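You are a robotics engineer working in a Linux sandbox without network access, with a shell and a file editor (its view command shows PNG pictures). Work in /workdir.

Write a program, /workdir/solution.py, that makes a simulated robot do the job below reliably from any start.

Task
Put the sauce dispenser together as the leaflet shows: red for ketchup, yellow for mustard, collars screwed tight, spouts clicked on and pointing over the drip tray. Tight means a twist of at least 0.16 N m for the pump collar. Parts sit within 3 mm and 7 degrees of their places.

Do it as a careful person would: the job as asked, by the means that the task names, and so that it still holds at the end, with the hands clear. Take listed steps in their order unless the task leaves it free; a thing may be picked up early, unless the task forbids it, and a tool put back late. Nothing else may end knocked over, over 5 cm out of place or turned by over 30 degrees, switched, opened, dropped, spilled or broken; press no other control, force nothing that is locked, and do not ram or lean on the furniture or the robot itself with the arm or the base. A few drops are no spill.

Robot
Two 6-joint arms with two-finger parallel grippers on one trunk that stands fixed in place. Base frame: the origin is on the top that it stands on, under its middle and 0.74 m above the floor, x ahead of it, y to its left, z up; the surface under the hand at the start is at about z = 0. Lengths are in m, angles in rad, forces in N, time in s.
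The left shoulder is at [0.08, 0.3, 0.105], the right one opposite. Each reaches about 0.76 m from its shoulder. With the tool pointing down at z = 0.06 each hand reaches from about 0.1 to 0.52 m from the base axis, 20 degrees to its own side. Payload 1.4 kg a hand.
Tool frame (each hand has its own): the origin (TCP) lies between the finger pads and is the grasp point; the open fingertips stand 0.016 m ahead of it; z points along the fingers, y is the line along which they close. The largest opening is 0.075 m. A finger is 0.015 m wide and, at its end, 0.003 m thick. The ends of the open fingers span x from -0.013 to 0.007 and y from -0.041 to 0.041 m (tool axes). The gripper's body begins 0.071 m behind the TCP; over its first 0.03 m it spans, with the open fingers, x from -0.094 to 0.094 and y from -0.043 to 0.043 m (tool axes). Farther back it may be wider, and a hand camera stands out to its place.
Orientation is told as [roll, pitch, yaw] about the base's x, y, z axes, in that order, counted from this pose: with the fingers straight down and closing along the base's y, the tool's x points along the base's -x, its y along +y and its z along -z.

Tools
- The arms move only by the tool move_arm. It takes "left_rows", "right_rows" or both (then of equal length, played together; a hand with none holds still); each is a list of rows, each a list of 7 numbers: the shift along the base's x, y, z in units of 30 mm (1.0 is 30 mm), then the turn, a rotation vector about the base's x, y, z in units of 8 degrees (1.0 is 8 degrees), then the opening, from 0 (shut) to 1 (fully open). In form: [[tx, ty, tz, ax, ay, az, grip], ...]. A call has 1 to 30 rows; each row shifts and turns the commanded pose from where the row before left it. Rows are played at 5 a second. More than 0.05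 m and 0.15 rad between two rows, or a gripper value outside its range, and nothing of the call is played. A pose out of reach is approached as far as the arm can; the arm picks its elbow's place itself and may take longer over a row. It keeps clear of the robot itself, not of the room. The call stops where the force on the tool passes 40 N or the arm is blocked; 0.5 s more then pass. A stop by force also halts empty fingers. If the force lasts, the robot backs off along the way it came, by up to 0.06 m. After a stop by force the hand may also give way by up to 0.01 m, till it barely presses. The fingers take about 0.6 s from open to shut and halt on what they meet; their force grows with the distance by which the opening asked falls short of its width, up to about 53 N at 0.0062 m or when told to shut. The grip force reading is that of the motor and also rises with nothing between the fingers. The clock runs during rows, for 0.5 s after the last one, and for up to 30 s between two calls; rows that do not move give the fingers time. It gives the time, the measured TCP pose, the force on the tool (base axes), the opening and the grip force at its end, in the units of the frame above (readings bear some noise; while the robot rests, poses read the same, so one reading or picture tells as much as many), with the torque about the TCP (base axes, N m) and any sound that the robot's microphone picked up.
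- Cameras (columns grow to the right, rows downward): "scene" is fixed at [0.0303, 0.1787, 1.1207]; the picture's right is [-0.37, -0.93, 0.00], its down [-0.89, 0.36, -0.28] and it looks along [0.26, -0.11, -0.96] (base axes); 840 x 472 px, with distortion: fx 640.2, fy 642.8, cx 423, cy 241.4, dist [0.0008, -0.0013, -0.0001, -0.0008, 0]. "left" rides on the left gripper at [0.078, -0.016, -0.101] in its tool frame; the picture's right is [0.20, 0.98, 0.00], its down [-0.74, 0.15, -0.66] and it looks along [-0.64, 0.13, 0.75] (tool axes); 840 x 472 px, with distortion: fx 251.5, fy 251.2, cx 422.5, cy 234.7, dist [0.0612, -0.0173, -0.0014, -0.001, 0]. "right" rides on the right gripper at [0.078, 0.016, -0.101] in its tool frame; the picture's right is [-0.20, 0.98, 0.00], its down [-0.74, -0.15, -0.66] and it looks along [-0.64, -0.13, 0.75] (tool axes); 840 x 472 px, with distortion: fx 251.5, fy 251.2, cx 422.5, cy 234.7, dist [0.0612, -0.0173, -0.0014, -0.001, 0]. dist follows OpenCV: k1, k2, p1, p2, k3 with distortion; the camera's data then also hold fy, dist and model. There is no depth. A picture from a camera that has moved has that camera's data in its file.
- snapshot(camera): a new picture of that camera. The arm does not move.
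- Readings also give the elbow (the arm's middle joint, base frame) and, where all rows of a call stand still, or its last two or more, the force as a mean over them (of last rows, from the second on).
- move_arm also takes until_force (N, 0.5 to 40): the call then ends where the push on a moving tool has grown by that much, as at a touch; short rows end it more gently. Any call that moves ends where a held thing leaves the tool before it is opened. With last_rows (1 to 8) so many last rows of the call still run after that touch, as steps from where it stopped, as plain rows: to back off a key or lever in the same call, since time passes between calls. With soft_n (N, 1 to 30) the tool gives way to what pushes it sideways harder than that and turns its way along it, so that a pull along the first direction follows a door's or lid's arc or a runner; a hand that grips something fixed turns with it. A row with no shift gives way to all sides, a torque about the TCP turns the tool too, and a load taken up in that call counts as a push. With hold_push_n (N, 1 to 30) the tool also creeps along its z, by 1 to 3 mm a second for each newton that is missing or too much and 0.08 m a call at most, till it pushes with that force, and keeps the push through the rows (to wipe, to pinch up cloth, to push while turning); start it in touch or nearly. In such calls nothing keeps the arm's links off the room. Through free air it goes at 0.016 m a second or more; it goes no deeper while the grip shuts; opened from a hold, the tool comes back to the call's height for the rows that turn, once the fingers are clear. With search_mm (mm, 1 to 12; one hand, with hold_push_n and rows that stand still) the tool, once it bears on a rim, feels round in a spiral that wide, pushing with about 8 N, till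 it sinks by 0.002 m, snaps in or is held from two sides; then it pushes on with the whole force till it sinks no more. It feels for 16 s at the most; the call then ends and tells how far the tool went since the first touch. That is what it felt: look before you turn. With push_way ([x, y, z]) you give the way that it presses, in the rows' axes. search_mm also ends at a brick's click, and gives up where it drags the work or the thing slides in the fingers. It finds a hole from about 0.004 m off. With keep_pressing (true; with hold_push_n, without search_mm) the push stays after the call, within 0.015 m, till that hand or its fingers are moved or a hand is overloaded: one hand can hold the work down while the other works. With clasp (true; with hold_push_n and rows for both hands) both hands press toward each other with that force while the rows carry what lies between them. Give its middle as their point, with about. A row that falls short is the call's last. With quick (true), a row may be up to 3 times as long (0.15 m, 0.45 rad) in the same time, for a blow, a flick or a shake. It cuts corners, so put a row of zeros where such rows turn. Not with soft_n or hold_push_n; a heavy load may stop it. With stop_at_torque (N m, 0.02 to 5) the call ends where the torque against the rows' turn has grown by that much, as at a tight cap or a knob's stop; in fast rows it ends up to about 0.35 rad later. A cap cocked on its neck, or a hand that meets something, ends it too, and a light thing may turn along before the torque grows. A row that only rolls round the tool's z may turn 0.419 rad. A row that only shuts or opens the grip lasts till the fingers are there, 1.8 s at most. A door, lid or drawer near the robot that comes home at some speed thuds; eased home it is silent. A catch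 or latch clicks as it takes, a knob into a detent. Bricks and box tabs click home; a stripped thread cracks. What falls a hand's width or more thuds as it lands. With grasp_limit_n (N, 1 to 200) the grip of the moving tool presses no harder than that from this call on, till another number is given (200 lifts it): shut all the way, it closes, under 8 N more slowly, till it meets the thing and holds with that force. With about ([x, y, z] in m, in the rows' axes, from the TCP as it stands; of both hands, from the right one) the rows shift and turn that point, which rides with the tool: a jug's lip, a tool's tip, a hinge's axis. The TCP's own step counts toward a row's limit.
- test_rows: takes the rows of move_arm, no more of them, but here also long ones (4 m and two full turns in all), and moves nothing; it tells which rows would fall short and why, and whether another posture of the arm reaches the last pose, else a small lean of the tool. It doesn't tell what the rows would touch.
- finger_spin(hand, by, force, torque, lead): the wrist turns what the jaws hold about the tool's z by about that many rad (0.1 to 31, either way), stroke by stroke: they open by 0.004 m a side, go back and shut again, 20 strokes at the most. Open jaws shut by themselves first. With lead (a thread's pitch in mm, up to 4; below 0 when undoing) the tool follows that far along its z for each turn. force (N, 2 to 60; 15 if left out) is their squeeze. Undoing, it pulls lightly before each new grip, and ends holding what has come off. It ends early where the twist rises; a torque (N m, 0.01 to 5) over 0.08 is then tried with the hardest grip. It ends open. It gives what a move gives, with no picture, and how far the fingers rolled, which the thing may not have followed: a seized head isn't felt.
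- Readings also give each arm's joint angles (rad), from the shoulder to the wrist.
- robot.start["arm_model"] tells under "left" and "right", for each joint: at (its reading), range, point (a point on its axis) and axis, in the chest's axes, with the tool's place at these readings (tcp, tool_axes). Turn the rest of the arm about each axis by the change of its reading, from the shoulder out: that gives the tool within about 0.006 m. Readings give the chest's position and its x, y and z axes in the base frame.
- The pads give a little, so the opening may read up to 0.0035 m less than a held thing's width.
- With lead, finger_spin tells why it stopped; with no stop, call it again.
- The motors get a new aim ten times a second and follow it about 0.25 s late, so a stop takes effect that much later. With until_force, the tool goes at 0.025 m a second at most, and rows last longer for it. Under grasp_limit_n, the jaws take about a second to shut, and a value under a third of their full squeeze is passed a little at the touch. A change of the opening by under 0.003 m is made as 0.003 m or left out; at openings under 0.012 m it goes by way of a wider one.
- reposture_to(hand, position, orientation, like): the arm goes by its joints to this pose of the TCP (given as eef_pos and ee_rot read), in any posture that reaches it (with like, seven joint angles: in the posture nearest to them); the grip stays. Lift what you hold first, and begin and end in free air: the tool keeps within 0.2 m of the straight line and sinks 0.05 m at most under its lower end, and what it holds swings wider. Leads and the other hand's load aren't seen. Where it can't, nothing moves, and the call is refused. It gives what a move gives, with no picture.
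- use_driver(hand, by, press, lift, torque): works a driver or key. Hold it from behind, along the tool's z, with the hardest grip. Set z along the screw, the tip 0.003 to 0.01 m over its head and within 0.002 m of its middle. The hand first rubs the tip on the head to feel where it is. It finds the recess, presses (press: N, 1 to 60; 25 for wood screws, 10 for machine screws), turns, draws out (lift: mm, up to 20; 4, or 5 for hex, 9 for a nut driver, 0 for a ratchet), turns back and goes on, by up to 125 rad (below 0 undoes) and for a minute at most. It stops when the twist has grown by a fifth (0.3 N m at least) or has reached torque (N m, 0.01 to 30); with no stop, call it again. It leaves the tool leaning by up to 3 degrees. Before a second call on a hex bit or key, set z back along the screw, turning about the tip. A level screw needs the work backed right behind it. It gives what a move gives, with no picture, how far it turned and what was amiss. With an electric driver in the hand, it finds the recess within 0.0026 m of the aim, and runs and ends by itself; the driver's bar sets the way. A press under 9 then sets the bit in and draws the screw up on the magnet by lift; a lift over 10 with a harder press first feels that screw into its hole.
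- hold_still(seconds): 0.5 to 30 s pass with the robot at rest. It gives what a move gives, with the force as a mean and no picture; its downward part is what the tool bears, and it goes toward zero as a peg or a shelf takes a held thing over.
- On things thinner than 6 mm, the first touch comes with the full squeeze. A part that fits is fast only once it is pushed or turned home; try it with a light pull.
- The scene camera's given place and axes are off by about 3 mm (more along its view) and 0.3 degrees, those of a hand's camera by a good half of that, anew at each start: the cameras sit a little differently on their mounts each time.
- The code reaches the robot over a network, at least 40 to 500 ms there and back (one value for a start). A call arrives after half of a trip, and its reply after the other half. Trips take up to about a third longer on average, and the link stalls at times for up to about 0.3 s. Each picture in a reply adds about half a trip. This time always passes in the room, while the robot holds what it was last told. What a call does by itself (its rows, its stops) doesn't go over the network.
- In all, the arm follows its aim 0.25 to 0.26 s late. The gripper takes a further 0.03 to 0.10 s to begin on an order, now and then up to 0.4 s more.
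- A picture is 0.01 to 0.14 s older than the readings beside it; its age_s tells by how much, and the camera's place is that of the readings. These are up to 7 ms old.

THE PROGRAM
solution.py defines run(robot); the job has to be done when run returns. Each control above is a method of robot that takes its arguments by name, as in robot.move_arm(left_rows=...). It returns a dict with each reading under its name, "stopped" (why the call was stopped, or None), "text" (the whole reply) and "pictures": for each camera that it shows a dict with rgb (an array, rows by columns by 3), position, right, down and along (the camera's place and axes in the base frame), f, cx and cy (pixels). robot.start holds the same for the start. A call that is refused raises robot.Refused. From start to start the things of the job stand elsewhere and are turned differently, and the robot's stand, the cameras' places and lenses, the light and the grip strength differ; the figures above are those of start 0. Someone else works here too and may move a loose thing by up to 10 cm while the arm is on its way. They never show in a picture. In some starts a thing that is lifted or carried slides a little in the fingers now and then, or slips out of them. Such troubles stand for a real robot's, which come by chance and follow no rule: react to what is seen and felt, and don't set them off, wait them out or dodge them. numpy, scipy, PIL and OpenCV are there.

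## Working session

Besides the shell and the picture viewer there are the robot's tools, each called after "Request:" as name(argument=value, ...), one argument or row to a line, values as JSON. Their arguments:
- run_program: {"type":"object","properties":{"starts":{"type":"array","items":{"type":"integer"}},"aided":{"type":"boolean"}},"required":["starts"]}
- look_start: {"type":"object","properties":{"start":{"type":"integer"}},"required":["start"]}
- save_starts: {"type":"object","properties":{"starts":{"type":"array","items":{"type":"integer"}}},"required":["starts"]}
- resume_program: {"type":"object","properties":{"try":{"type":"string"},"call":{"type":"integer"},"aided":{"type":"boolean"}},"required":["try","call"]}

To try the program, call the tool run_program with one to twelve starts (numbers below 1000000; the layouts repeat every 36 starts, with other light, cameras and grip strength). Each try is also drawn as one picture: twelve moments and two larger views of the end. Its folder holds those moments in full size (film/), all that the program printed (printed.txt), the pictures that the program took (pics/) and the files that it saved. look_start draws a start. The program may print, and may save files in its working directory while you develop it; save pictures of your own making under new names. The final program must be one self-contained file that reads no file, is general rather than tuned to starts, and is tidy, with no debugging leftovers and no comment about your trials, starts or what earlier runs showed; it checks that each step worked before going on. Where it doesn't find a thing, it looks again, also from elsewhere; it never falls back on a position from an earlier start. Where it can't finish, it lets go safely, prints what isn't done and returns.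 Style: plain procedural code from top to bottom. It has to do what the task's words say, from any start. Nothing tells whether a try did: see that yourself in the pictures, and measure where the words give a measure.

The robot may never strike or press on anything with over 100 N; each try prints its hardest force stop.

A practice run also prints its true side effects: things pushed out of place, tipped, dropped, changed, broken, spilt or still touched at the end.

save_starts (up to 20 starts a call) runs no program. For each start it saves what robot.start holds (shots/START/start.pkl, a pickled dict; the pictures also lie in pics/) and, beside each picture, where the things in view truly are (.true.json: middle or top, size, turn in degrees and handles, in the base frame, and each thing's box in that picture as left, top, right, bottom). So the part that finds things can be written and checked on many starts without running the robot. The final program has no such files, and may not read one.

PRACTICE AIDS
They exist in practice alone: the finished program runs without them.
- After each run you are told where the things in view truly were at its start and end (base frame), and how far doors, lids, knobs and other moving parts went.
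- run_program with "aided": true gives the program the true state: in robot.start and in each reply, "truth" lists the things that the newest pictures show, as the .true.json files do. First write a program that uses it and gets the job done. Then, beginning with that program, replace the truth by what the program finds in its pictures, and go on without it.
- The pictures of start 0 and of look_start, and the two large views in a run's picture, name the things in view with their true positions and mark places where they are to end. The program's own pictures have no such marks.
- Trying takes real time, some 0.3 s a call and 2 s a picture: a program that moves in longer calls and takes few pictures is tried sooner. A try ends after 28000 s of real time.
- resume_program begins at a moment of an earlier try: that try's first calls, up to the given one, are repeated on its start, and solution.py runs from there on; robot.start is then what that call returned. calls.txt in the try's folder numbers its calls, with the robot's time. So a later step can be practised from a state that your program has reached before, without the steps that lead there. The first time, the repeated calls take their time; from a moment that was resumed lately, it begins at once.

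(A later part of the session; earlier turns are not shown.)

```bash
cd /workdir && cat src/g_find.py
```

```text
# ---------------------------------------------------------------- finding things

WANTED = [("dispenser", None), ("tray", None), ("plunger", "red"), ("plunger", "yellow"), ("spout", "red"), ("spout", "yellow"),
          ("rest", None)] + [(kind, None) for kind in ("collar", "barrel", "ball", "spring") for _ in range(2)]
TONES = {"dispenser": "plain", "tray": "dark", "collar": "dark", "barrel": "light", "rest": "light", "spring": "plain", "ball": "plain"}
HEADINGS = {"dispenser": np.arange(0, 360, 30), "spout": np.arange(0, 360, 8), "tray": np.arange(0, 180, 12), "rest": np.arange(0, 180, 20)}
GRID_STEP, REST_TOP = 4 * MM, 14 * MM
DISPENSER_TOP = HULLS["dispenser"][0][HULLS["dispenser"][0][:, 2] > 89 * MM]
SEARCH_GRID = np.stack(np.meshgrid(np.arange(-0.16, 0.92, GRID_STEP), np.arange(-0.85, 0.85, GRID_STEP), [0], indexing="ij"), -1)[:, :, 0]
IN_REACH = np.minimum(*[norm(SEARCH_GRID - base_of(hand), axis=2) for hand in SIDE]) < 0.85
WORK_AREA = SEARCH_GRID[70:190:4, 90:340:4].reshape(-1, 3)


def ramp(values, low, high):
    return np.clip((values - low) / (high - low), 0, 1)


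def tones(view):
    """For each tone, how much each pixel has it, as against the blue of the table."""
    if view.tones is None:
        red, green, blue = np.moveaxis(np.log(view.image + 6), -1, 0)
        measures = np.array([red - blue, red - green, green - blue, (red + green + blue) / 3])
        pixels = project(view, WORK_AREA)
        bluish = ~view.robot & (measures[0] < np.percentile(measures[0][~view.robot], 2) + 0.17)
        pixels = pixels[at_pixels(bluish, pixels, False) & ~in_the_way(view, WORK_AREA, None)]
        samples = np.array([at_pixels(m, pixels) for m in measures]) if len(pixels) > 30 else measures[:, bluish]
        table = np.median(samples[:, samples[0] <= np.median(samples[0])], axis=1)
        warmth, redness, yellowness, brightness = measures - table[:, None, None]
        red, yellow = ramp(redness, 0.5, 0.8), ramp(yellowness, 0.55, 0.95)
        grey = 1 - np.maximum(red, yellow)
        dark = grey * ramp(-brightness, 0.2, 0.6) * ramp(warmth, 0.05, 0.2)
        other = np.maximum(ramp(warmth, 0.08, 0.28), ramp(-brightness, 0.6, 1.0))
        view.tones = {"red": red * (1 - yellow), "yellow": yellow, "other": other, "plain": grey * other, "dark": dark,
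                      "light": grey * other * ramp(brightness, -0.5, 0.1)}
        view.tones = {name: tone.astype(np.float16) for name, tone in view.tones.items()}
    return view.tones


def silhouettes(view, kind, T):
    """The pixels of the corners of each convex piece of a part."""
    if kind == "ball":
        centre = apply(T, MIDDLE[kind])
        return [project(view, centre + mirrored_horizon(view.T[:3, 3] - centre) * MIDDLE[kind][2])]
    hulls = [points[depth_in(view, points) > 4 * MM] for points in (apply(T, hull) for hull in HULLS[kind])]
    return [project(view, points) for points in hulls if len(points)]


def off_white(view, rest):
    """The pixels of the ball rest's top without its holes, and how much each pixel differs from that top's white."""
    top, holes = np.zeros((2, *view.robot.shape), np.uint8)
    paint(top, project(view, apply(rest.T, CORNERS * [0.049, 0.019, 0] + [0, 0, REST_TOP])))
    for x in (-25 * MM, 25 * MM):
        paint(holes, project(view, apply(rest.T, CIRCLE * 7 * MM + [x, 0, REST_TOP])))
    top, brightness = top > holes, np.log(view.image.mean(2) + 6)
    return top, np.where(top, ramp(np.median(brightness[top]) - brightness, 0.08, 0.3), 1) if top.any() else 1


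def mask_known(views, sought=None):
    """Marks as free the pixels that show neither the robot nor a known thing.

    For a ball, the top of its rest is like the table; for a tray that was lost, the dispenser's ledge is.
    """
    for view in views:
        mask, unlike = view.robot.astype(np.uint8), None
        for thing in sorted(S.things, key=lambda thing: thing.kind != "rest"):
            if thing is not sought and depth_in(view, middle_of(thing)) > 15 * MM - RADIUS[thing.kind]:
                for k, pixels in enumerate(silhouettes(view, thing.kind, thing.T)):
                    if not (k == 1 and thing is S.dispenser and sought and sought.kind == "tray" and sought.may_lie):
                        paint(mask, pixels)
                if thing.kind == "rest" and sought and sought.kind == "ball":
                    top, unlike = off_white(view, thing)
                    mask[top & ~view.robot] = 0
        view.free = cv2.dilate(mask, np.ones((3, 3))) == 0
        view.tone, view.other = (tones(view)[name] for name in ((sought.colour or TONES[sought.kind]) if sought else "other", "other"))
        if unlike is not None:
            view.tone, view.other = np.float16(view.tone * unlike), np.float16(view.other * unlike)


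def likeness(view, thing, T):
    """How well the thing's silhouette at T, in its tone, stands out from the table; and how much of it is in sight."""
    if depth_in(view, apply(T, POINTS[thing.kind])).min() < 15 * MM:
        return 0.0, 0.0
    pieces = silhouettes(view, thing.kind, T)
    pixels = np.vstack(pieces)
    rim = int(np.clip(4 * MM * view.f[0] / norm(T[:3, 3] - view.T[:3, 3]), 2, 6))
    low, high = pixels.min(0).astype(int) - rim - 2, pixels.max(0).astype(int) + rim + 3
    (x0, y0), (x1, y1) = np.maximum(low, 0), np.minimum(high, view.free.shape[::-1])
    if min(x1 - x0, y1 - y0) < 3 or (high - low).max() > 1200:
        return 0.0, 0.0
    mask = np.zeros((high - low)[::-1], np.uint8)
    for piece in pieces:
        paint(mask, piece - low)
    window, inner = np.s_[y0:y1, x0:x1], np.s_[y0 - low[1]:y1 - low[1], x0 - low[0]:x1 - low[0]]
    if thing.kind == "dispenser":  # its sides may mirror the table, so its top counts for more
        paint(mask, project(view, apply(T, DISPENSER_TOP)) - low, 4)
    inside = mask[inner] * view.free[window]
    around = ((cv2.dilate(mask, np.ones((2 * rim + 1,) * 2)) > 0) & (mask == 0))[inner] & view.free[window]
    if min(inside.sum(), around.sum()) < 12:
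        return 0.0, 0.0
    tone, other = np.float32(view.tone[window]), np.float32(view.other[window])
    return np.average(tone, weights=inside) - (0.6 * tone[around] + 0.4 * other[around]).mean(), inside.sum() / mask.sum()


def evidence(views, thing, T):
    """The likeness over all pictures, and how much of the thing they show in all."""
    scores, shares = np.array([likeness(view, thing, T) for view in views]).T
    return scores @ shares / (shares.sum() + 0.25), shares.sum()


def climb(views, thing, T):
    """Shifts and turns the pose on the table till the silhouette fits best."""
    best = evidence(views, thing, T)[0]
    for size in np.array([16, 8, 4, 2, 1]) * MM:
        for _ in range(8 if size < RADIUS[thing.kind] / 2 else 0):
            steps, frame = np.array([-size, size]), shift(*apply(T, MIDDLE[thing.kind])) @ turn("z", heading(T))
            moves = [*shift(x=steps), *shift(y=steps)]
            if thing.kind in HEADINGS or lying(T):
                moves += [*turn("z", steps / RADIUS[thing.kind])]
            trials = frame @ np.array(moves) @ inv(frame) @ T
            merits = [evidence(views, thing, trial)[0] for trial in trials]
            if max(merits) <= best:
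                break
            best, T = max(merits), trials[np.argmax(merits)]
    return T


def from_above(views, layers_of, height):
    """The layers of all pictures, laid on the search grid at that height and averaged; and last, where any picture shows it."""
    sums = 0
    for view in views:
        layers = np.dstack([*layers_of(view), np.ones_like(view.free)])
        pixels = project(view, SEARCH_GRID + [0, 0, height]).astype(np.float32)
        sums = sums + cv2.remap(np.float32(layers * view.free[..., None]), pixels, None, cv2.INTER_LINEAR)
    return np.moveaxis(sums / np.maximum(sums[..., -1:], 1), -1, 0)


def peaks_of(response, size):
    peaks = (response == cv2.dilate(response, np.ones((2 * int(size) + 3,) * 2))) & (response > 0.08) & IN_REACH
    return SEARCH_GRID[peaks][np.argsort(-response[peaks])]


def ruled_out(thing, place):
    """Whether a close look has shown that no such thing is there."""
    return any(kind == thing.kind and norm((place - ghost)[:2]) < 0.025 for kind, ghost in S.ghosts)


def blobs(views, thing):
    """Places on the table where patches of the thing's tone and about its size show."""
    height = 0.09 if thing.kind == "dispenser" else MIDDLE[thing.kind][2]
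    tone, other, seen = from_above(views, lambda view: (view.tone, view.tone if thing.colour else view.other), height)
    width = np.ptp(POINTS[thing.kind][:, :2], axis=0).min() / GRID_STEP
    too_wide = cv2.morphologyEx(np.where(seen < 0.9, 1, other), cv2.MORPH_OPEN, np.ones((int(0.75 * width) * 2 + 5,) * 2))
    size = 0.3 * width
    places = peaks_of(cv2.GaussianBlur(tone * (1 - too_wide), (0, 0), size) - 0.7 * cv2.GaussianBlur(other, (0, 0), 2.5 * size), size)
    return [place for place in places if not ruled_out(thing, place)][:10]


def necks(views):
    """Places where a dark hole in a light top shows, at the height of the dispenser's necks."""
    dark, light, seen = from_above(views, lambda view: (tones(view)["dark"], tones(view)["light"]), PARTS["barrel"].entry)
    filled = cv2.morphologyEx(cv2.blur(light + 0.4 * (1 - seen), (3, 3)), cv2.MORPH_CLOSE, np.ones((13, 13)))
    return peaks_of(cv2.GaussianBlur(dark * filled, (0, 0), 3) - 0.5 * cv2.GaussianBlur(dark, (0, 0), 9), 5)[:4]


def fit_resting(view, thing, expected, lift=0.01, enough=0):
    """Fits a thing that rests on a level top to the picture's edges, drawn toward the expected pose. Gives the share confirmed."""
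    doubt = [3.5, 3.5, lift, 0.01, 0.01, 5 if thing.kind in HEADINGS or lying(thing.T) else 0.01]
    frame = shift(*apply(expected, MIDDLE[thing.kind]))
    start, thing.T = difference(thing.T @ inv(expected) @ frame, frame), expected
    motion, match = refit(view, [thing], frame, doubt, start, enough, (5, 3, 2, 2) if view.camera == "scene" else (8, 5, 3, 2, 2))
    thing.T = motion @ expected
    return match


def likely_poses(views, thing):
    """Poses on the table, or for a ball on its rest, in which the thing looks more or less like the pictures; the best first."""
    series = [turn("z", HEADINGS.get(thing.kind, np.zeros(1)) * DEG)]
    for T in TOPPLED.get(thing.kind, []) if thing.may_lie else []:
        series.append(turn("z", HEADINGS.get(thing.kind, np.arange(0, 360 if abs(T[2, 2]) < 0.5 else 1, 15)) * DEG) @ T)
    series = [shift(*place) @ poses for place in blobs(views, thing) for poses in series]
    if thing.kind == "ball":
        series += [rest.T @ shift(np.arange(-48, 49, 6) * MM, y * MM, REST_TOP) for rest in loose("rest") for y in range(-18, 19, 6)]
    if thing.kind == "tray" and thing.may_lie:
        series += [S.dispenser.T @ PLACES["front"] @ shift(z=z * MM)[None] for z in (4, 11)]
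    if not thing.may_lie:
        series.append(thing.T[None])
    if thing is S.dispenser:
        series += [shift(*neck) @ spins(10) @ inv(PLACES[place]) for neck in necks(views) for place in LABELS]
    starts = []
    for poses in series:
        merits = np.array([evidence(views, thing, T)[0] for T in poses])
        peaks = (merits >= np.roll(merits, 1)) & (merits >= np.roll(merits, -1)) | (thing is S.dispenser and len(poses) < 20)
        starts += [(merit, T) for merit, T in zip(merits[peaks], poses[peaks]) if merit > 0.1]
    return [T for _, T in sorted(starts, key=lambda start: -start[0])]


def sightings(views, thing):
    """Poses at which the pictures may show the thing, each with its merit."""
    for rank, start in enumerate(likely_poses(views, thing)[:14 if thing is S.dispenser else 10 if thing.may_lie else 5]):
        thing.T, match = climb(views, thing, start), 0.6
        for view in views:
            if view.camera == "scene":
                find_nozzle(view, thing)
        if thing.kind not in SHINY:
            view = max(views, key=lambda view: detail(view, thing))
            match = fit_resting(view, thing, thing.T)
            if thing is S.dispenser and rank < 5 and match < 0.7:
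                match = fit_near(view, thing, thing.T, thing.T, [8, 8, 0.01, 0.01, 0.01, 5], 0.7)
        score = evidence(views, thing, thing.T)[0]
        D.cands.append((thing.kind, thing.colour, score, match, thing.T))  #DEV
        least_score, least_match = {"ball": (0.5, 0), "spring": (0.35, 0), "dispenser": (0.2, 0.55)}.get(thing.kind, (0.27, 0.4))
        apart = all(distance_to(other.kind, apply(inv(other.T), middle_of(thing))) > 3 * MM for other in S.things)
        if score > least_score and match > least_match and (apart or thing is S.dispenser):
            yield score + match, thing.T


def find_nozzle(view, spout):
    """Turns a spout about its cap if the picture has its nozzle clearly elsewhere. Gives the share of the nozzle that shows."""
    if spout.kind != "spout" or abs(spout.T[2, 2]) < 0.5:
        return 0.0
    mask = view.robot.astype(np.uint8)
    for kind, T in [("spout", spout.T)] + [(t.kind, t.T) for t in S.things if t.kind == "plunger" and t.colour == spout.colour]:
        for pixels in silhouettes(view, kind, T)[:2 if kind == "spout" else None]:
            paint(mask, pixels)
    angles = np.arange(-180, 180) * DEG
    points = apply(spout.T @ turn("z", angles), NOZZLE)
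    aside = np.cross(np.gradient(points, axis=1), points - view.T[:3, 3])
    aside *= 8 * MM / norm(aside, axis=2, keepdims=True)
    middle, *sides = (at_pixels(tones(view)[spout.colour], project(view, points + k * aside)) for k in (0, -1, 1))
    in_sight = at_pixels(mask == 0, project(view, points), False) & ~in_the_way(view, points.reshape(-1, 3), spout).reshape(middle.shape)
    shows = (middle - np.maximum(*sides)) * in_sight
    merit = ndimage.gaussian_filter1d((shows - 0.4 * in_sight).mean(1), 1.5)
    only_elsewhere = merit[len(angles) // 2] < 0.05 < merit.max()
    best = np.argmax(merit - 0.03 * abs(angles) + (angles == 0) * (0.08 if only_elsewhere else 0.24))
    D.nozzle = merit[180], merit.max(), angles[merit.argmax()] / DEG  #DEV
    spout.T = spout.T @ turn("z", angles[best])
    return shows[best].mean()


def detail(view, thing):
    """How well a picture shows the thing: the share in sight, weighed by its size there."""
    return likeness(view, thing, thing.T)[1] ** 2 * view.f[0] / norm(view.T[:3, 3] - thing.T[:3, 3])


def lose(thing, may_lie=True):
    S.things = [other for other in S.things if other is not thing]
    S.missing = [other for other in S.missing if other is not thing] + [thing]
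    thing.state, thing.may_lie, thing.sought = "loose", may_lie, False


def loose(kind=None):
    return [thing for thing in S.things if thing.state == "loose" and kind in (None, thing.kind)]


def on_dispenser(thing):
    place = apply(inv(S.dispenser.T), middle_of(thing))
    return thing is not S.dispenser and (abs(place[:2]) < POINTS["dispenser"].max(0)[:2]).all()


def forget_moved(views):
    """Forgets loose things that the pictures contradict."""
    for thing in loose():
        mask_known(views, thing)
        score, seen = evidence(views, thing, thing.T)
        if seen > 0.6 and score < 0.1 and lowest(thing) < 3.5 * MM and not on_dispenser(thing):
            log("  lost", thing.kind, thing.colour, round(score, 2), round(seen, 2), thing.T[:2, 3])  #DEV
            lose(thing)


def look_for(views, thing):
    """Puts a missing thing on the map if the pictures show it."""
    mask_known(views, thing)
    before, found = thing.T, list(sightings(views, thing))
    thing.T = max(found, key=lambda sighting: sighting[0])[1] if found else before
    if found:
        S.missing = [other for other in S.missing if other is not thing]
        S.things.append(thing)
        clear_room(thing)
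        D.found(thing, found)  #DEV


def largest_first(things):
    return sorted(things, key=lambda thing: WANTED.index((thing.kind, thing.colour)))


def update_map(views):
    """Looks in the pictures for all that has moved or is missing."""
    forget_moved(views)
    for thing in largest_first(S.missing):
        look_for(views, thing)
    for thing in [thing for thing in S.things if thing.state == "fitted"]:
        before, thing.T = thing.T, S.dispenser.T @ thing.seat
        if thing.kind == "tray" and displacement(thing, before) > 20 * MM:  # a jolt may have thrown it out
            lose(thing)


def map_room(views):
    """Maps what else stands on the table: all that no picture sees the table through."""
    hidden, seen = VOXELS[..., 0] > 0.08, np.zeros(MAP_SIZE, bool)
    mask_known(views)
    for view in views:
        table = cv2.erode((view.other < 0.4).astype(np.uint8), np.ones((3, 3)))
        shows = at_pixels(view.free * (1 + table), project(view, VOXELS[hidden]))
        seen[hidden] |= shows == 1
        hidden[hidden] = shows < 2
    set_room(ndimage.binary_opening(np.logical_and.accumulate(hidden & seen, axis=2), np.ones((3, 3, 3))))


def set_room(filled):
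    S.room = ndimage.distance_transform_edt(~filled) * CELL if filled.any() else np.ones(MAP_SIZE)


def clear_room(thing):
    """Takes a thing that has now been found off the map of unknown things."""
    filled = S.room == 0
    own = distance_to(thing.kind, apply(inv(thing.T), VOXELS[filled])) < 25 * MM
    if own.any():
        filled[filled] = ~own
        set_room(ndimage.binary_opening(filled, np.ones((3, 3, 3))))
```

```bash
cd /workdir && cat src/k_job.py
```

```text
# ---------------------------------------------------------------- the job

STEPS = [("tray", "front")] + [(kind, place) for kind in ("barrel", "ball", "spring", "plunger", "collar", "spout")
                               for place in ("red", "yellow")]


def still_missing():
    return [thing for thing in S.missing if thing.kind != "rest"]


def scene_views():
    """Pictures of the scene camera with the arms parked in two ways, so that they hide nothing in both."""
    views = []
    for swing in (-0.15, 1.0):
        for hand in SIDE:
            park(hand, (swing, swing + 0.3, swing - 0.3))
        views.append(look("scene"))
        mark("scene", views[-1])  #DEV
    return views


def look_around(views):
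    """Looks all round both arms with the hand cameras till nothing is missing."""
    for swing in (0, -0.8, 0.8, -1.6, 1.6, -2.2):
        for hand in SIDE:
            if still_missing() and park(OTHER[hand]):
                stations = [q for out in (0.28, 0.18) for q in lookout(hand, swing * SIDE[hand], out, 0.25, 20)]
                views += pictures_from(hand, stations, 1)
                mark("around", views[-1])  #DEV
                update_map(views)


def map_afresh(views, things):
    """Looks again for the given things, now that the cameras' places are better known, and for all that is missing."""
    for thing in largest_first(things):
        lose(thing, may_lie=False)
        look_for(views, thing)
    update_map(views)
    map_room(views)
    log("MAP", [(t.kind, terr(t)) for t in S.things if terr(t) is None or norm(terr(t)[:2]) > 7], "missing", [t.kind for t in S.missing])  #DEV


def survey():
    """Maps the table and calibrates the arms: roughly from afar, then well from near the dispenser."""
    views = [view_of("scene", S.robot.start["pictures"]["scene"])]
    for hand in SIDE:
        travel(hand, np.r_[S.q[hand][0], TUCKED[1:]])
    views += scene_views()
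    map_afresh(views, [])
    calibrate(views, panorama)
    map_afresh(views, loose())
    if not loose("dispenser"):
        look_around(views)
    need(loose("dispenser"), "the dispenser is nowhere to be seen")
    calibrate(views, lambda hand: lookouts(hand, middle_of(S.dispenser)))
    map_afresh(views, loose("ball") + loose("spring"))
    look_around(views)
    map_room(views)
    for view in views:  #DEV
        mark("survey", view)  #DEV


def find_again():
    """Looks for what has gone missing: from above, from near where it was last seen, and all round."""
    views = scene_views()
    for thing in still_missing():
        place = middle_of(thing) * [1, 1, 0]
        hand = min(SIDE, key=lambda hand: abs(norm(place - base_of(hand)) - 0.35))
        if thing.may_lie and park(OTHER[hand]):
            views += pictures_from(hand, lookouts(hand, place), 3)
    update_map(views)
    for view in views[2:]:  #DEV
        mark("again", view)  #DEV
    look_around(views)
    for thing in S.missing:
        thing.sought = True
    return views


def parts_for(kind, place):
    return [thing for thing in loose(kind) if thing.colour in (None, place)]


def look_harder(views, kind, place):
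    """Seeks a part in each picture by itself, as pictures that disagree blur a small thing; at last also where it was ruled out."""
    for ghosts in (S.ghosts, []):
        S.ghosts = ghosts
        for some in (views, views[:2], *([view] for view in views)):
            for thing in [thing for thing in S.missing if thing.kind == kind and thing.colour in (None, place)][:1]:
                look_for(some, thing)
            if parts_for(kind, place):
                return


def bring(kind, place):
    """Picks up a part for the place, by way of a spot on the table if need be. Gives the hand that has it."""
    for _ in range(4):
        views = [look("scene")]
        forget_moved(views)
        if any(thing.kind in (kind, "dispenser") or not thing.sought for thing in still_missing()):
            views = find_again()
        if not parts_for(kind, place):
            look_harder(views, kind, place)
        need(parts_for(kind, place), f"the {kind} is nowhere to be seen")
        need(loose("dispenser"), "the dispenser is nowhere to be seen")
        S.slack = {hand: np.eye(4) for hand in SIDE}
        plan = plan_move(parts_for(kind, place), place)
        if not np.isfinite(plan.cost):
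            attempt(drag_nearer, plan.thing)
            lose(plan.thing)
            continue
        pick(plan)
        if plan.direct:
            return plan.hand
        set_down(plan.hand, plan.goal)
    raise Setback(f"no hand can bring the {kind} to its place")


def recover():
    """Leaves both hands empty and clear of things."""
    for hand in SIDE:
        thing = S.held[hand]
        if thing and holding(hand):
            attempt(put_aside, hand)
        if S.held[hand]:
            let_go(hand)
            over_its_place = S.plan and S.plan.direct and norm((thing.T - S.plan.goal)[:2, 3]) < 12 * MM
            if over_its_place and thing.kind not in ("tray", *SHINY):  # it has most likely fallen in
                thing.T = S.plan.goal
            else:
                lose(thing)
        elif clearance(hand, S.q[hand][None], S.opening[hand])[0] < 15 * MM:
            set_grip(hand, S.opening[hand] + 15 * MM * (S.grip[hand] == 0))
            back_off(hand)


def attempt(action, *arguments):
    """True if the action gets done."""
    try:
        action(*arguments)
        return True
    except (Setback, S.robot.Refused, np.linalg.LinAlgError) as trouble:
        print("Setback:", trouble)
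        log("SETBACK", trouble)  #DEV
        return False


def do_step(kind, place):
    if not fitted(kind, place):
        fit(bring(kind, place), place)
    if kind == "collar":
        screw_down(place)
    if kind == "spout":
        aim_spouts()


def carry_out(kind, place):
    """Does one step. After a setback it is tried again, by preference with another hold."""
    S.failed = []
    for _ in range(8):
        S.plan = None
        if attempt(do_step, kind, place):
            log("DONE", kind, place)  #DEV
            return True
        S.failed += [S.plan] if S.plan else []
        attempt(recover)
    return False


def run(robot):
    begin(robot)
    steps = list(STEPS)
    if attempt(survey):
        checkpoint(steps)  #DEV
        while steps and carry_out(*steps[0]):
            steps.pop(0)
            if not steps and not fitted(*STEPS[0]):
                steps.append(STEPS[0])
            checkpoint(steps)  #DEV
    for hand in SIDE:
        park(hand)
    print("Not done: " + ", ".join(f"{kind} ({place})" for kind, place in steps) if steps else "The dispenser is put together.")
```

```bash
cd /workdir && cat src/i_grasp.py; sed -n 1,140p src/j_handle.py
```

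```text
# ---------------------------------------------------------------- choosing grasps

TILTS = np.arange(-57, 91, 3) * DEG
BACK_OFF, LIFT = 45 * MM, 35 * MM


def spins(step, first=0, end=360):
    return turn("z", np.arange(first, end, step) * DEG)


def grips(places, tilts=TILTS, pad=(1, 0, 8)):
    """Tool poses with the pad on each place (a frame on the part, closing along its y), at each tilt."""
    tools = turn("y", -tilts) @ DOWN @ shift(*np.multiply(pad, -MM))
    return (np.reshape(places, (-1, 1, 4, 4)) @ tools).reshape(-1, 4, 4)


def part(kind, width, holds, alike, seat, entry, release, capture, force=200, slop=(1.5, 0.7, 1.5, 0.5, 2, 0.01), room=30):
    """How a part is handled.

    holds: tool poses in its frame. alike: the turns that leave it as it is.
    seat, entry, release: the height of its foot when it is home, where it meets its place, and where it is let go.
    capture: how far off it may be and still go in. slop: how it may shift and turn in the grip.
    room: by how much the fingers open beyond its width, unless the place is cramped.
    """
    others = hand_balls("left", width * MM)[2 * len(FINGER_BALLS):]
    holds = holds[(distance_to(kind, apply(holds, others[:, :3])) - others[:, 3]).min(1) > 0]
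    return kind, SimpleNamespace(width=width * MM, wide=min((width + room) * MM, FULL_OPENING), narrow=(width + 12) * MM,
                                 holds=holds, alike=alike, seat=seat * MM, entry=entry * MM, release=release * MM,
                                 capture=capture * MM, force=force, slop=slop)


ROUND = spins(6)
TRAY_HOLDS = grips([shift(0, -23 * MM, 19 * MM) @ spin @ shift(x * MM) for spin in spins(180) for x in (-30, -45, -60, -75)]
                   + [shift(93 * MM, 0, 19 * MM) @ spin for spin in spins(180, 90)], TILTS[TILTS > -16 * DEG])
SPOUT_HOLDS = grips(shift(z=14 * MM) @ np.r_[spins(10, 50, 131), spins(10, 250, 291)], TILTS[TILTS > -37 * DEG])
SPOUT_HOLDS = SPOUT_HOLDS[distance_to("spout", apply(SPOUT_HOLDS, hand_balls("left", 36 * MM)[:, :3])).min(1) > 1.5 * MM]
BESIDE_NOZZLE = shift(z=7.5 * MM) @ turn("z", np.array([20, 160, 195, 345]) * DEG)
RIGHTING_HOLDS = np.r_[grips(BESIDE_NOZZLE[:2], np.array([-39, -42, -129, -132]) * DEG, (1, 0, 11)),  # for a toppled spout
                       grips(BESIDE_NOZZLE[2:], np.array([132, 135, 138]) * DEG, (1, 0, 11)),
                       grips(shift(z=9 * MM) @ spins(180, 90), np.arange(150, 211, 15) * DEG)]
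COLLAR_HOLDS = np.r_[grips(shift(z=34 * MM)), grips(shift(z=9 * MM), np.r_[120:151:3, -150:-119:3] * DEG)]  # the latter turn it over
BALL_TURNS = (ROUND[:, None] @ shift(z=9.5 * MM) @ turn("y", -TILTS[TILTS > -37 * DEG]) @ shift(z=-9.5 * MM)).reshape(-1, 4, 4)
PARTS = dict([
    part("tray", 2, TRAY_HOLDS, spins(180), 4, 13, 5, 2.5, slop=(1.5, 0.7, 1.5, 2, 2, 0.7), room=20),
    part("barrel", 36, grips(shift(z=93 * MM)), ROUND, 29, 104, 31, 2.4),
    part("ball", 19, grips(shift(z=9.5 * MM), np.zeros(1), (1, 0, 9.5)), BALL_TURNS, 33.5, 128, 132.5, 4, force=25, room=22),
    part("spring", 26, grips(shift(z=32 * MM)), ROUND, 55, 126, 108, 1.1, slop=(2, 1, 2, 1, 1, 0.01)),
    part("plunger", 13, grips(shift(z=68 * MM)), ROUND, 95, 126, 97, 2.4),
    part("collar", 47.4, COLLAR_HOLDS, ROUND, 92, 139, 102, 2.2),
    part("spout", 34, SPOUT_HOLDS, spins(360), 163, 175, 164, 1.5, slop=(1.5, 0.7, 1.5, 0.5, 2, 2)),
])
BARREL_MOUTH = 110 * MM  # the height of the collar's foot where its bore meets the barrel
ROD_TOP = PARTS["spout"].entry


def approach_height(kind):
    """Where a part's foot comes to before it goes down to its place; a collar has to clear the rod."""
    return (ROD_TOP if kind == "collar" else PARTS[kind].entry) + 16 * MM


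def strain(hand, tools, opening, skip):
    """How awkward each tool pose is; infinite where the hand can't go."""
    q = joints_for(hand, tools)
    room, cost = joint_room(q), np.full(len(tools), np.inf)
    can = room > 0.035
    if can.any():
        gap = clearance(hand, q[can], opening, skip, at_work=True)
        reach = norm(tools[can, :2, 3] - base_of(hand)[:2], axis=1)
        awkward = 0.03 / room[can] + 0.006 / (np.maximum(gap, 0) + 0.003) + 0.3 * q[can, 4] ** 2 + 0.05 * q[can, 5] ** 2 + reach ** 2
        awkward += 2 * ramp(-q[can, 2], -0.68, -0.5)  # a nearly stretched arm can't be placed finely
        blind = gap_to_things(apply(tools[can], np.linspace(0.3, 0.9, 8)[:, None] * S.mount[hand][:3, 3]), 0, skip).min(1) < 0
        cost[can] = np.where(gap > -4 * MM, awkward + 4 * ramp(-gap, 0, 4 * MM) + 4 * blind, np.inf)
    return cost


def stand_offs(hand, tools, opening, skip):
    """For each tool pose, where the hand best waits before closing in (back along its fingers, or above), and the strain there."""
    back, above = tools @ shift(z=-BACK_OFF), shift(z=BACK_OFF) @ tools
    costs = strain(hand, back, opening, skip), strain(hand, above, opening, skip) + 0.5
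    return np.where((costs[0] <= costs[1])[:, None, None], back, above), np.minimum(*costs)


def stand_off(hand, tool, skip=None):
    return stand_offs(hand, tool[None], S.opening[hand], skip)[0][0]


def ways_to_hold(hand, thing, T, rise, holds):
    """For each hold of the thing at pose T: the cost of its best version, and that tool pose.

    The hand must also be able to back off, and to lift the thing by rise.
    """
    how = PARTS[thing.kind]
    tools = (T @ how.alike[:, None] @ holds).reshape(-1, 4, 4)
    cost = 0.5 * np.arccos(-tools[:, 2, 2].clip(-1, 1)) ** 2
    for failed in S.failed:
        cost += (failed.hand == hand) * (np.minimum(*[norm(tools - T, axis=(1, 2)) for T in (failed.take, failed.put)]) < 0.45)

    def strain_with(opening):
        total = strain(hand, tools, opening, thing)
        can = np.isfinite(total)
        total[can] += strain(hand, shift(z=rise) @ tools[can], how.width, thing) + stand_offs(hand, tools[can], opening, thing)[1]
        return total / 2

    wide = strain_with(how.wide)
    cost = (cost + (wide if wide.min() < 3 else np.minimum(wide, strain_with(how.narrow) + 2))).reshape(len(how.alike), -1)
    best = cost.argmin(0), np.arange(cost.shape[1])
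    off_centre = norm(holds[:, :2, 3], axis=1) ** 2 * 100 * (thing.kind == "tray")
    return cost[best] + off_centre, tools.reshape(*cost.shape, 4, 4)[best]


def opening_at(hand, thing, tool):
    how = PARTS[thing.kind]
    wide, narrow = (strain(hand, tool[None], opening, thing)[0] for opening in (how.wide, how.narrow))
    return how.narrow if wide > narrow + 2 else how.wide


def options(thing, T, rise=LIFT):
    holds = RIGHTING_HOLDS if thing.kind == "spout" and lying(thing.T) else PARTS[thing.kind].holds
    return {hand: ways_to_hold(hand, thing, T, rise, holds) for hand in SIDE}


def easiest(ways):
    return min(ways[hand][0].min() for hand in SIDE)


def tray_corner(side):
    return shift(*POINTS["tray"].max(0) * [side, -1, 0])


def dipped(side, spot, pitch, roll):
    """The tray's pose with its front corner on that side so many mm toward the end wall, toward the front and over the table."""
    slant = tray_corner(side) @ turn("y", side * pitch * DEG) @ turn("x", roll * DEG) @ inv(tray_corner(side))
    return S.dispenser.T @ PLACES["front"] @ shift(*np.multiply(spot, [side, -1, 1]) * MM) @ slant


def options_at_place(thing, goal):
    """options() for fitting the thing. The tray goes in by a steep hold on its long wall, a corner first."""
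    ways = options(thing, goal, approach_height(thing.kind) - PARTS[thing.kind].release)
    for hand, (cost, tools) in ways.items() if thing.kind == "tray" else []:
        holds = inv(goal) @ tools
        strains = [strain(hand, np.where(holds[:, :1, 3:] > 0, dipped(1, *stage), dipped(-1, *stage)) @ holds, 0, thing)
                   for stage in (([8, 0, 6], 5, 10), ([0, 12, 8], -2, 10), ([-12, 2, 8], -2, 0))]
        cost += np.minimum(np.max(strains, axis=0) / 2, 4) + np.where(abs(TRAY_HOLDS[:, 1, 1]) > 0.5, 0, np.inf)
        cost += 6 * ramp(np.arccos(-tools[:, 2, 2].clip(-1, 1)), 30 * DEG, 60 * DEG)
    return ways


def cheapest(thing, take, put, goal):
    """The best plan for one hand to take the thing and put it at the goal, from the options for each."""
    hand = min(SIDE, key=lambda hand: (take[hand][0] + put[hand][0]).min())
    costs = take[hand][0] + put[hand][0]
    k = costs.argmin()
    return SimpleNamespace(thing=thing, hand=hand, cost=costs[k], take=take[hand][1][k], put=put[hand][1][k], goal=goal)


def room_around(thing, poses):
    """For each pose of the thing, the gap to all else on the table and to the room that the arms' bases need."""
    points = apply(poses, SURFACE_BALLS[thing.kind][:, :3])
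    from_bases = np.min([norm((points - base_of(hand))[..., :2], axis=-1) for hand in SIDE], axis=0) - 0.08
    return np.minimum(gap_to_things(points, 0, thing), from_bases).min(-1)


def free_spots(thing):
    """Poses in which the thing can be set down well clear of all else, the handiest first."""
    places = np.array([[x, y, 0] for x in np.arange(0.16, 0.53, 0.04) for y in np.arange(-0.52, 0.53, 0.04)])
    gap = gap_to_things(places + [0, 0, 0.015], np.ptp(POINTS[thing.kind][:, :2], axis=0).min() / 2, thing)
    reach = np.array([norm(places - base_of(hand), axis=1) for hand in SIDE])
    merit = 4 * gap - np.maximum(reach.max(0), 0.36) - 3 * np.maximum(0.22 - reach.min(0), 0)
    chosen = []
    for place in places[np.argsort(-merit)][np.sort(-merit) < 1]:
        if len(chosen) < 14 and all(norm(place - other) > 0.07 for other in chosen):
            poses = spins(45, 0, {"spout": 360, "tray": 180}.get(thing.kind, 1))
            poses = shift(*place) @ np.concatenate([poses] + [spins(60) @ T for T in TOPPLED.get(thing.kind, []) if lying(thing.T)])
            poses = poses[room_around(thing, poses) > 25 * MM]
            chosen += [place] * bool(len(poses))
            yield from poses


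def plan_detour(thing, take, put):
    """The best move to a spot on the table from which a hand can bring the thing to its place. Its cost counts both moves."""
    plans = []
    for spot in free_spots(thing):
        there = options(thing, spot)
        plans.append(cheapest(thing, take, there, spot))
        plans[-1].cost += 1 + min(cheapest(thing, there, put, None).cost, 20 + easiest(there))
    return plans


def plan_righting(spout):
    """Moves that stand a toppled spout up, or that lay it on its side so that a hand can do that next."""
    take, plans = options(spout, spout.T), []
    for spot in free_spots(spout):
        there = options(spout, spot)
        standing_up = min(cost[RIGHTING_HOLDS[:, 2, 2] < 0].min() for cost, _ in there.values())
        plans.append(cheapest(spout, take, there, spot))
        plans[-1].cost += lying(spot) * (10 + min(standing_up, 15 + 3 * leaning(spot)))
    return plans


def plan_clearing(thing):
    """Moves that set aside a part which keeps the hands from the thing."""
    plans, everything = [], S.things
    for other in loose():
        if other.kind in PARTS and 0 < norm(middle_of(other) - middle_of(thing)) < 0.28:
            S.things = [t for t in everything if t is not other]
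            freed = easiest(options(thing, thing.T))
            S.things = everything
            if freed < easiest(options(thing, thing.T)) - 2:
                take = options(other, other.T)
                for spot in free_spots(other):
                    if norm(spot[:3, 3] - thing.T[:3, 3]) > 0.25:
                        plans.append(cheapest(other, take, options(other, spot), spot))
                        plans[-1].cost += 3 + freed
    return plans


def plan_toward(things, goal):
    """The best plan to bring one of the things to the goal, or on its way there."""
    ways = [(thing, options(thing, thing.T), options_at_place(thing, goal)) for thing in things]
    plans = [cheapest(*way, goal) for way in ways]
    if things[0].kind == "spout" and lying(things[0].T):
        plans = plan_righting(things[0]) + (plan_clearing(things[0]) if easiest(ways[0][1]) > 10 else []) or plans
    elif min(plan.cost for plan in plans) > 6:
        plans += [plan for way in ways if np.isfinite(easiest(way[1])) for plan in plan_detour(*way)]
        plans += [plan for thing, take, _ in ways if easiest(take) > 4 for plan in plan_clearing(thing)]
    plan = min(plans, key=lambda plan: plan.cost)
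    plan.direct = plan.goal is goal
    return plan


def plan_move(things, place):
    """plan_toward() the place. If no hand can put a spout on straight, it goes on turned aside, to be aimed later."""
    kind, plans = things[0].kind, []
    for aside in (0, -15, 15, -30, 30, -50, 50) if kind == "spout" and not lying(things[0].T) else (0,):
        if all(plan.cost > 15 for plan in plans):
            plans.append(plan_toward(things, S.dispenser.T @ PLACES[place] @ shift(z=PARTS[kind].release) @ turn("z", aside * DEG)))
            plans[-1].aside = turn("z", aside * DEG)
    return min(plans, key=lambda plan: plan.cost)


# ---------------------------------------------------------------- picking up and setting down

class Setback(Exception):
    """Something didn't go as planned; the step is taken up again."""


def need(condition, trouble):
    if not condition:
        raise Setback(trouble)


def go_to(hand, tool):
    """Travels to a tool pose. What pictures told of the arm's error doesn't hold there."""
    S.slack[hand] = np.eye(4)
    take_readings(S.reply)
    arrived = travel(hand, joints_for(hand, tool))
    if S.held[hand]:
        need(holding(hand), f"the {S.held[hand].kind} slipped out of the fingers")
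    need(arrived, "no free way for the arm")


def ready_fingers(hand, opening, force=200):
    """Sets the opening for the next job; the hand first leaves if something is in the fingers' way."""
    gaps = [clearance(hand, S.q[hand][None], between)[0] for between in np.linspace(S.opening[hand], opening, 6)]
    if min(gaps) < min(gaps[0] - MM, 4 * MM):
        need(park(hand), "no free way for the arm")
    set_grip(hand, opening, force)


def add_slack(view, correction):
    """Corrects where the picture's camera, and with it the hand, is believed to be."""
    hand = view.camera
    S.slack[hand], view.T = correction @ S.slack[hand], correction @ view.T
    if S.held[hand]:
        S.held[hand].T = correction @ S.held[hand].T


def look_alikes(thing):
    """Other poses that the thing may truly have, if it was seen from afar after a fall."""
    if thing.kind == "spout" and thing.may_lie:
        present, *others = sorted([np.eye(4), *TOPPLED["spout"]], key=lambda rest: -rest[2, :3] @ thing.T[2, :3])
        return [thing.T @ inv(present) @ rest for rest in others]
    middle = shift(*middle_of(thing))
    return [middle @ turn("z", np.pi) @ inv(middle) @ thing.T] if lying(thing.T) and thing.kind != "spring" else []


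def see_loose(hand, thing, within, lift=1.5):
    """Finds the thing in the hand's picture; it has to be within that distance of its supposed place.

    lift: by how many mm the hand's height over the table is in doubt.
    """
    view = take_bearings(hand, "front") if on_dispenser(thing) else look(hand)
    supposed = thing.T
    find_nozzle(view, thing)
    before, floor = thing.T, lowest(thing)
    if on_dispenser(thing) and thing.kind != "ball":
        score = match = fit_near(view, thing, before, before, [3, 3, 3, 3, 3, 2 if thing.kind in HEADINGS else 0.01])
    else:
        mask_known([view], thing)
        if likeness(view, thing, before)[1] < 0.25:  # too little of it is in sight to tell
            return need(displacement(thing, supposed) < within, f"the {thing.kind} has been moved")
        fits = []
        for start, handicap in [(before, 0)] + [(other, 0.1) for other in look_alikes(thing)]:
            thing.T = climb([view], thing, start)
            expected = start if displacement(thing, start) < 12 * MM else thing.T
            fits.append((fit_resting(view, thing, expected, lift) - handicap, thing.T))
            if thing.kind not in SHINY:  # what lies behind it may have misled the climb
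                thing.T = start
                fits.append((fit_resting(view, thing, start, lift, 0.55) - handicap, thing.T))
        D.fits = [(round(m, 2), difference(T, before)[:2] / MM) for m, T in fits]  #DEV
        match, thing.T = max(fits, key=lambda fit: fit[0])
        score = evidence([view], thing, thing.T)[0]
        level = shift(z=floor - lowest(thing))
        add_slack(view, level)
        thing.T = level @ thing.T
    log("  loose", thing.kind, round(score, 2), round(match, 2), difference(thing.T, before)[:3] / MM, "err", terr(thing))  #DEV
    mark("loose", view)  #DEV
    if score + match < 0.45 or match < 0.3 and thing.kind not in SHINY:
        S.ghosts.append((thing.kind, before[:3, 3]))
        lose(thing)
        raise Setback(f"the {thing.kind} is no longer where it was")
    if displacement(thing, supposed) > within:
        if thing.kind == "tray" or match < 0.6 and thing.kind not in SHINY:  # it takes a view of the whole to be sure
            lose(thing)
        raise Setback(f"the {thing.kind} has been moved")


def holding(hand):
    return S.opening[hand] > max(PARTS[S.held[hand].kind].width - 5 * MM, 0.8 * MM)


def fit_held(view):
    """The pose near the believed one that lays the held part best over the picture, and how well it does."""
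    thing, tool = S.held[view.camera], tool_now(view.camera)
    along = np.cross(tool[:3, 1], thing.T[:3, 2])
    grip = pose(tool[:3, 3], np.array([along, tool[:3, 1], np.cross(along, tool[:3, 1])]).T / [norm(along), 1, norm(along)])
    believed, fits = thing.T, []
    for drop in (0,) if thing.kind == "tray" else (0, 3, 6, 10):
        thing.T = shift(z=-drop * MM) @ believed
        motion, match = refit(view, [thing], grip, PARTS[thing.kind].slop, np.zeros(6), 0 if drop or thing.kind in SHINY else 0.5)
        fits.append((motion @ thing.T, match - bool(drop) * (0.15 if thing.kind in SHINY else 0.04)))
    if thing.kind not in ("tray", *SHINY) and max(match for _, match in fits) < 0.6:  # it may have turned between the pads
        for angle in np.array([-21, -14, -7, 7, 14, 21]) * DEG:
            thing.T = grip @ turn("y", angle) @ inv(grip) @ believed
            motion, match = refine(view, [thing], grip, np.multiply(PARTS[thing.kind].slop, 1.5), reaches=(9, 6, 4, 2, 2))
            fits.append((motion @ thing.T, match - 0.08))
    thing.T = believed
    return max(fits, key=lambda fit: fit[1])


def check_held(view, just_lifted=False):
    """Measures how the part sits in the fingers. Later on, it counts as slid only if that fits the picture clearly better."""
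    thing, tool = S.held[view.camera], tool_now(view.camera)
    need(holding(view.camera), f"the {thing.kind} slipped out of the fingers")
    edges = edge_terms(view, thing, tool[:3, 3], 2)
    if not edges or edges.spacing.sum() < (20 if thing.kind in SHINY else 45):  # the other arm, behind it, masks its edges
        return
    find_nozzle(view, thing)
    thing.in_hand, before = inv(tool) @ thing.T, refine(view, [thing], tool, [0.3] * 6, reaches=(2, 2))[1]
    for gain in (-1 if just_lifted else 0.1, 0.04, 0.04):
        T, match = fit_held(view)
        D.held = f"held {before:.2f} {match:.2f} {difference(T @ inv(thing.in_hand), tool) / [MM, MM, MM, DEG, DEG, DEG]}" if gain != 0.04 else D.held  #DEV
        if match < before + gain:
            break
        log("    slid?", round(before, 2), round(match, 2), difference(T, thing.T) / [MM, MM, MM, DEG, DEG, DEG]) if gain > 0 else mark("held", view)  #DEV
        thing.T, thing.in_hand, before = T, inv(tool) @ T, match
    need(before > 0.3, f"the {thing.kind} doesn't sit in the fingers as it should")


def touch_table(hand):
    """Feels for the table with the fingertips, and corrects the hand's believed height by it."""
    tips = np.vstack([(FINGER_HULLS[0][:4] + [0, S.opening[hand] / 2, 0]) * [1, side, 1] for side in (-1, 1)])

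    def height():
        return apply(tool_now(hand), tips)[:, 2].min()

    D.sunk = []  #DEV
    if not sink(hand, lambda: height() < -10 * MM) and height() < 10 * MM:
```

```bash
cd /workdir && cat lv.sh f.sh st.sh; grep -n "SETBACK\|found\|DONE\|lost\|plan" runs/052_start142/dbg.txt | cut -c1-220 | head -80
```

```text
#!/bin/bash
# lv.sh RUN FROM TO [exclude pattern]
awk -v a=$2 -v b=$3 '{n=substr($1,2)+0; if(n>=a&&n<=b) print}' runs/$1/dbg.txt | grep -v "None stops so far\|${4:-  found}" | sed -E 's/array//g; s/ +/ /g; s/pump //' | cut -c1-190
#!/bin/bash
./lv.sh $1 $2 $3 "  miss\|refit\|slid?\|  found${4:+\|$4}" | sed -E 's/bear ([0-9.]+) \[[^]]*\]/b\1/; s/held ([0-9.]+) ([0-9.]+) \[[^]]*\]/h\1 \2/; s/np.int64//' | cut -c1-150
#!/bin/bash
# st.sh RUNPREFIX : one line per start
for d in runs/$1_*; do
  echo "$(basename $d) $(tail -n1 $d/dbg.txt | cut -c1-40) done $(grep -c DONE $d/dbg.txt) | $(grep 'SETBACK\|Error' $d/dbg.txt | sed -E 's/^\[([0-9]+) [0-9]+s\] SETBACK (the )?/\1 /' | cut -c1-42 | head -${2:-8} | tr '\n' ';')"
done
5:[14 20s]   found dispenser None [1.53 1.51 1.49 0.92] [0.252 0.423] err [-3.8  2.8 -0.  -0.4]
6:[14 20s]   found tray None [1.61 1.61 0.73] [0.375 0.704] err [-5.1 -2.1  1.2  0.2]
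7:[14 20s]   found plunger red [1.38 0.82] [0.346 0.006] err [-2.5  7.3 -0. ]
8:[14 20s]   found plunger yellow [1.19] [0.21  0.586] err [-138.8  587.1   -0. ]
9:[14 20s]   found spout red [1.35 1.35 1.33 1.33] [0.146 0.653] err [-3.2 -0.5 -0.   0.4]
10:[14 20s]   found spout yellow [1.18 1.17 1.17 1.16] [0.134 0.084] err [-0.7  6.7 -0.   1. ]
11:[14 20s]   found rest None [1.57 1.54 0.83] [0.377 0.096] err None
12:[14 20s]   found collar None [1.47 1.47 0.98] [0.338 0.229] err [-2.2  4.6  0. ]
13:[14 20s]   found collar None [1.47 0.98] [0.401 0.475] err [-4.2  1.4  0. ]
14:[14 20s]   found barrel None [1.54 1.52] [0.208 0.737] err [-1.7 -1.7 -0.5]
15:[14 20s]   found barrel None [1.52] [0.394 0.347] err [-4.   3.4 -0.5]
16:[14 20s]   found ball None [1.31 1.29] [0.251 0.121] err [-2.   6.  -0.5]
17:[14 20s]   found ball None [1.29] [0.135 0.17 ] err [ 0.   5.  -0.5]
18:[14 20s]   found spring None [1.11 1.08 1.07] [0.107 0.46 ] err [-87. 256.   0.]
19:[14 20s]   found spring None [1.08 1.07] [-0.14  -0.169] err [-334. -373.    0.]
23:[30 60s]   found dispenser None [1.6  1.59 1.59 1.59] [0.253 0.426] err [-2.9  5.5 -0.  -0.4]
24:[30 60s]   found tray None [1.6 1.6 1.6] [0.379 0.711] err [-0.8  4.9  1.2 -0. ]
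25:[30 60s]   found plunger red [1.52 1.52] [0.346 0.004] err [-3.   5.1 -0. ]
26:[30 60s]   found plunger yellow [1.45 1.45] [0.21  0.592] err [-2.  6.  0.]
27:[30 60s]   found spout red [1.37 1.36 1.36 1.36] [0.145 0.661] err [-4.1  6.8 -0.  -0.2]
28:[30 60s]   found spout yellow [1.21 1.21 1.2  1.2 ] [0.131 0.084] err [-3.9  6.4 -0.   0.7]
29:[30 60s]   found rest None [1.78 1.78 1.77] [0.377 0.095] err [-3.4  5.  -0.  -0. ]
30:[30 60s]   found collar None [1.49 1.49] [0.338 0.229] err [-2.4  4.9 -0. ]
31:[30 60s]   found collar None [1.5 1.5] [0.402 0.479] err [-2.8  5.   0. ]
32:[30 60s]   found barrel None [1.43 1.42] [0.208 0.747] err [-1.5  7.8 -0.5]
33:[30 60s]   found barrel None [1.36 1.35] [0.395 0.35 ] err [-2.8  5.6 -0.5]
34:[30 60s]   found ball None [1.33 1.33 1.14] [0.25  0.121] err [-3.   6.  -0.5]
35:[30 60s]   found ball None [1.28 1.28 1.14] [0.132 0.17 ] err [-3.   5.  -0.5]
36:[30 60s]   found spring None [1.2  1.12 1.11 1.11] [-0.154 -0.151] err [-348. -355.    0.]
37:[30 60s]   found spring None [1.15 1.15 1.12 1.11] [-0.148 -0.171] err [-342. -375.    0.]
41:[65 135s]   found ball None [1.28 1.28] [0.252 0.119] err [-1.   4.  -0.5]
42:[65 135s]   found ball None [1.18 1.18] [0.134 0.169] err [-1.   4.  -0.5]
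43:[65 135s]   found spring None [1.16 1.16 1.14 1.1 ] [-0.152 -0.153] err [-346. -357.    0.]
44:[65 135s]   found spring None [1.15 1.15 1.14 1.1 ] [-0.147 -0.174] err [-341. -378.    0.]
82:[166 303s] DONE tray front
93:[200 347s] DONE barrel red
105:[238 392s] DONE barrel yellow
115:[266 430s] DONE ball red
125:[293 464s] DONE ball yellow
127:[295 466s] SETBACK no free way for the arm
129:[297 470s] SETBACK no free way for the arm
131:[299 476s] SETBACK no free way for the arm
133:[301 485s] SETBACK no free way for the arm
135:[303 489s] SETBACK no free way for the arm
137:[305 494s] SETBACK no free way for the arm
139:[307 500s] SETBACK no free way for the arm
141:[309 504s] SETBACK no free way for the arm
```

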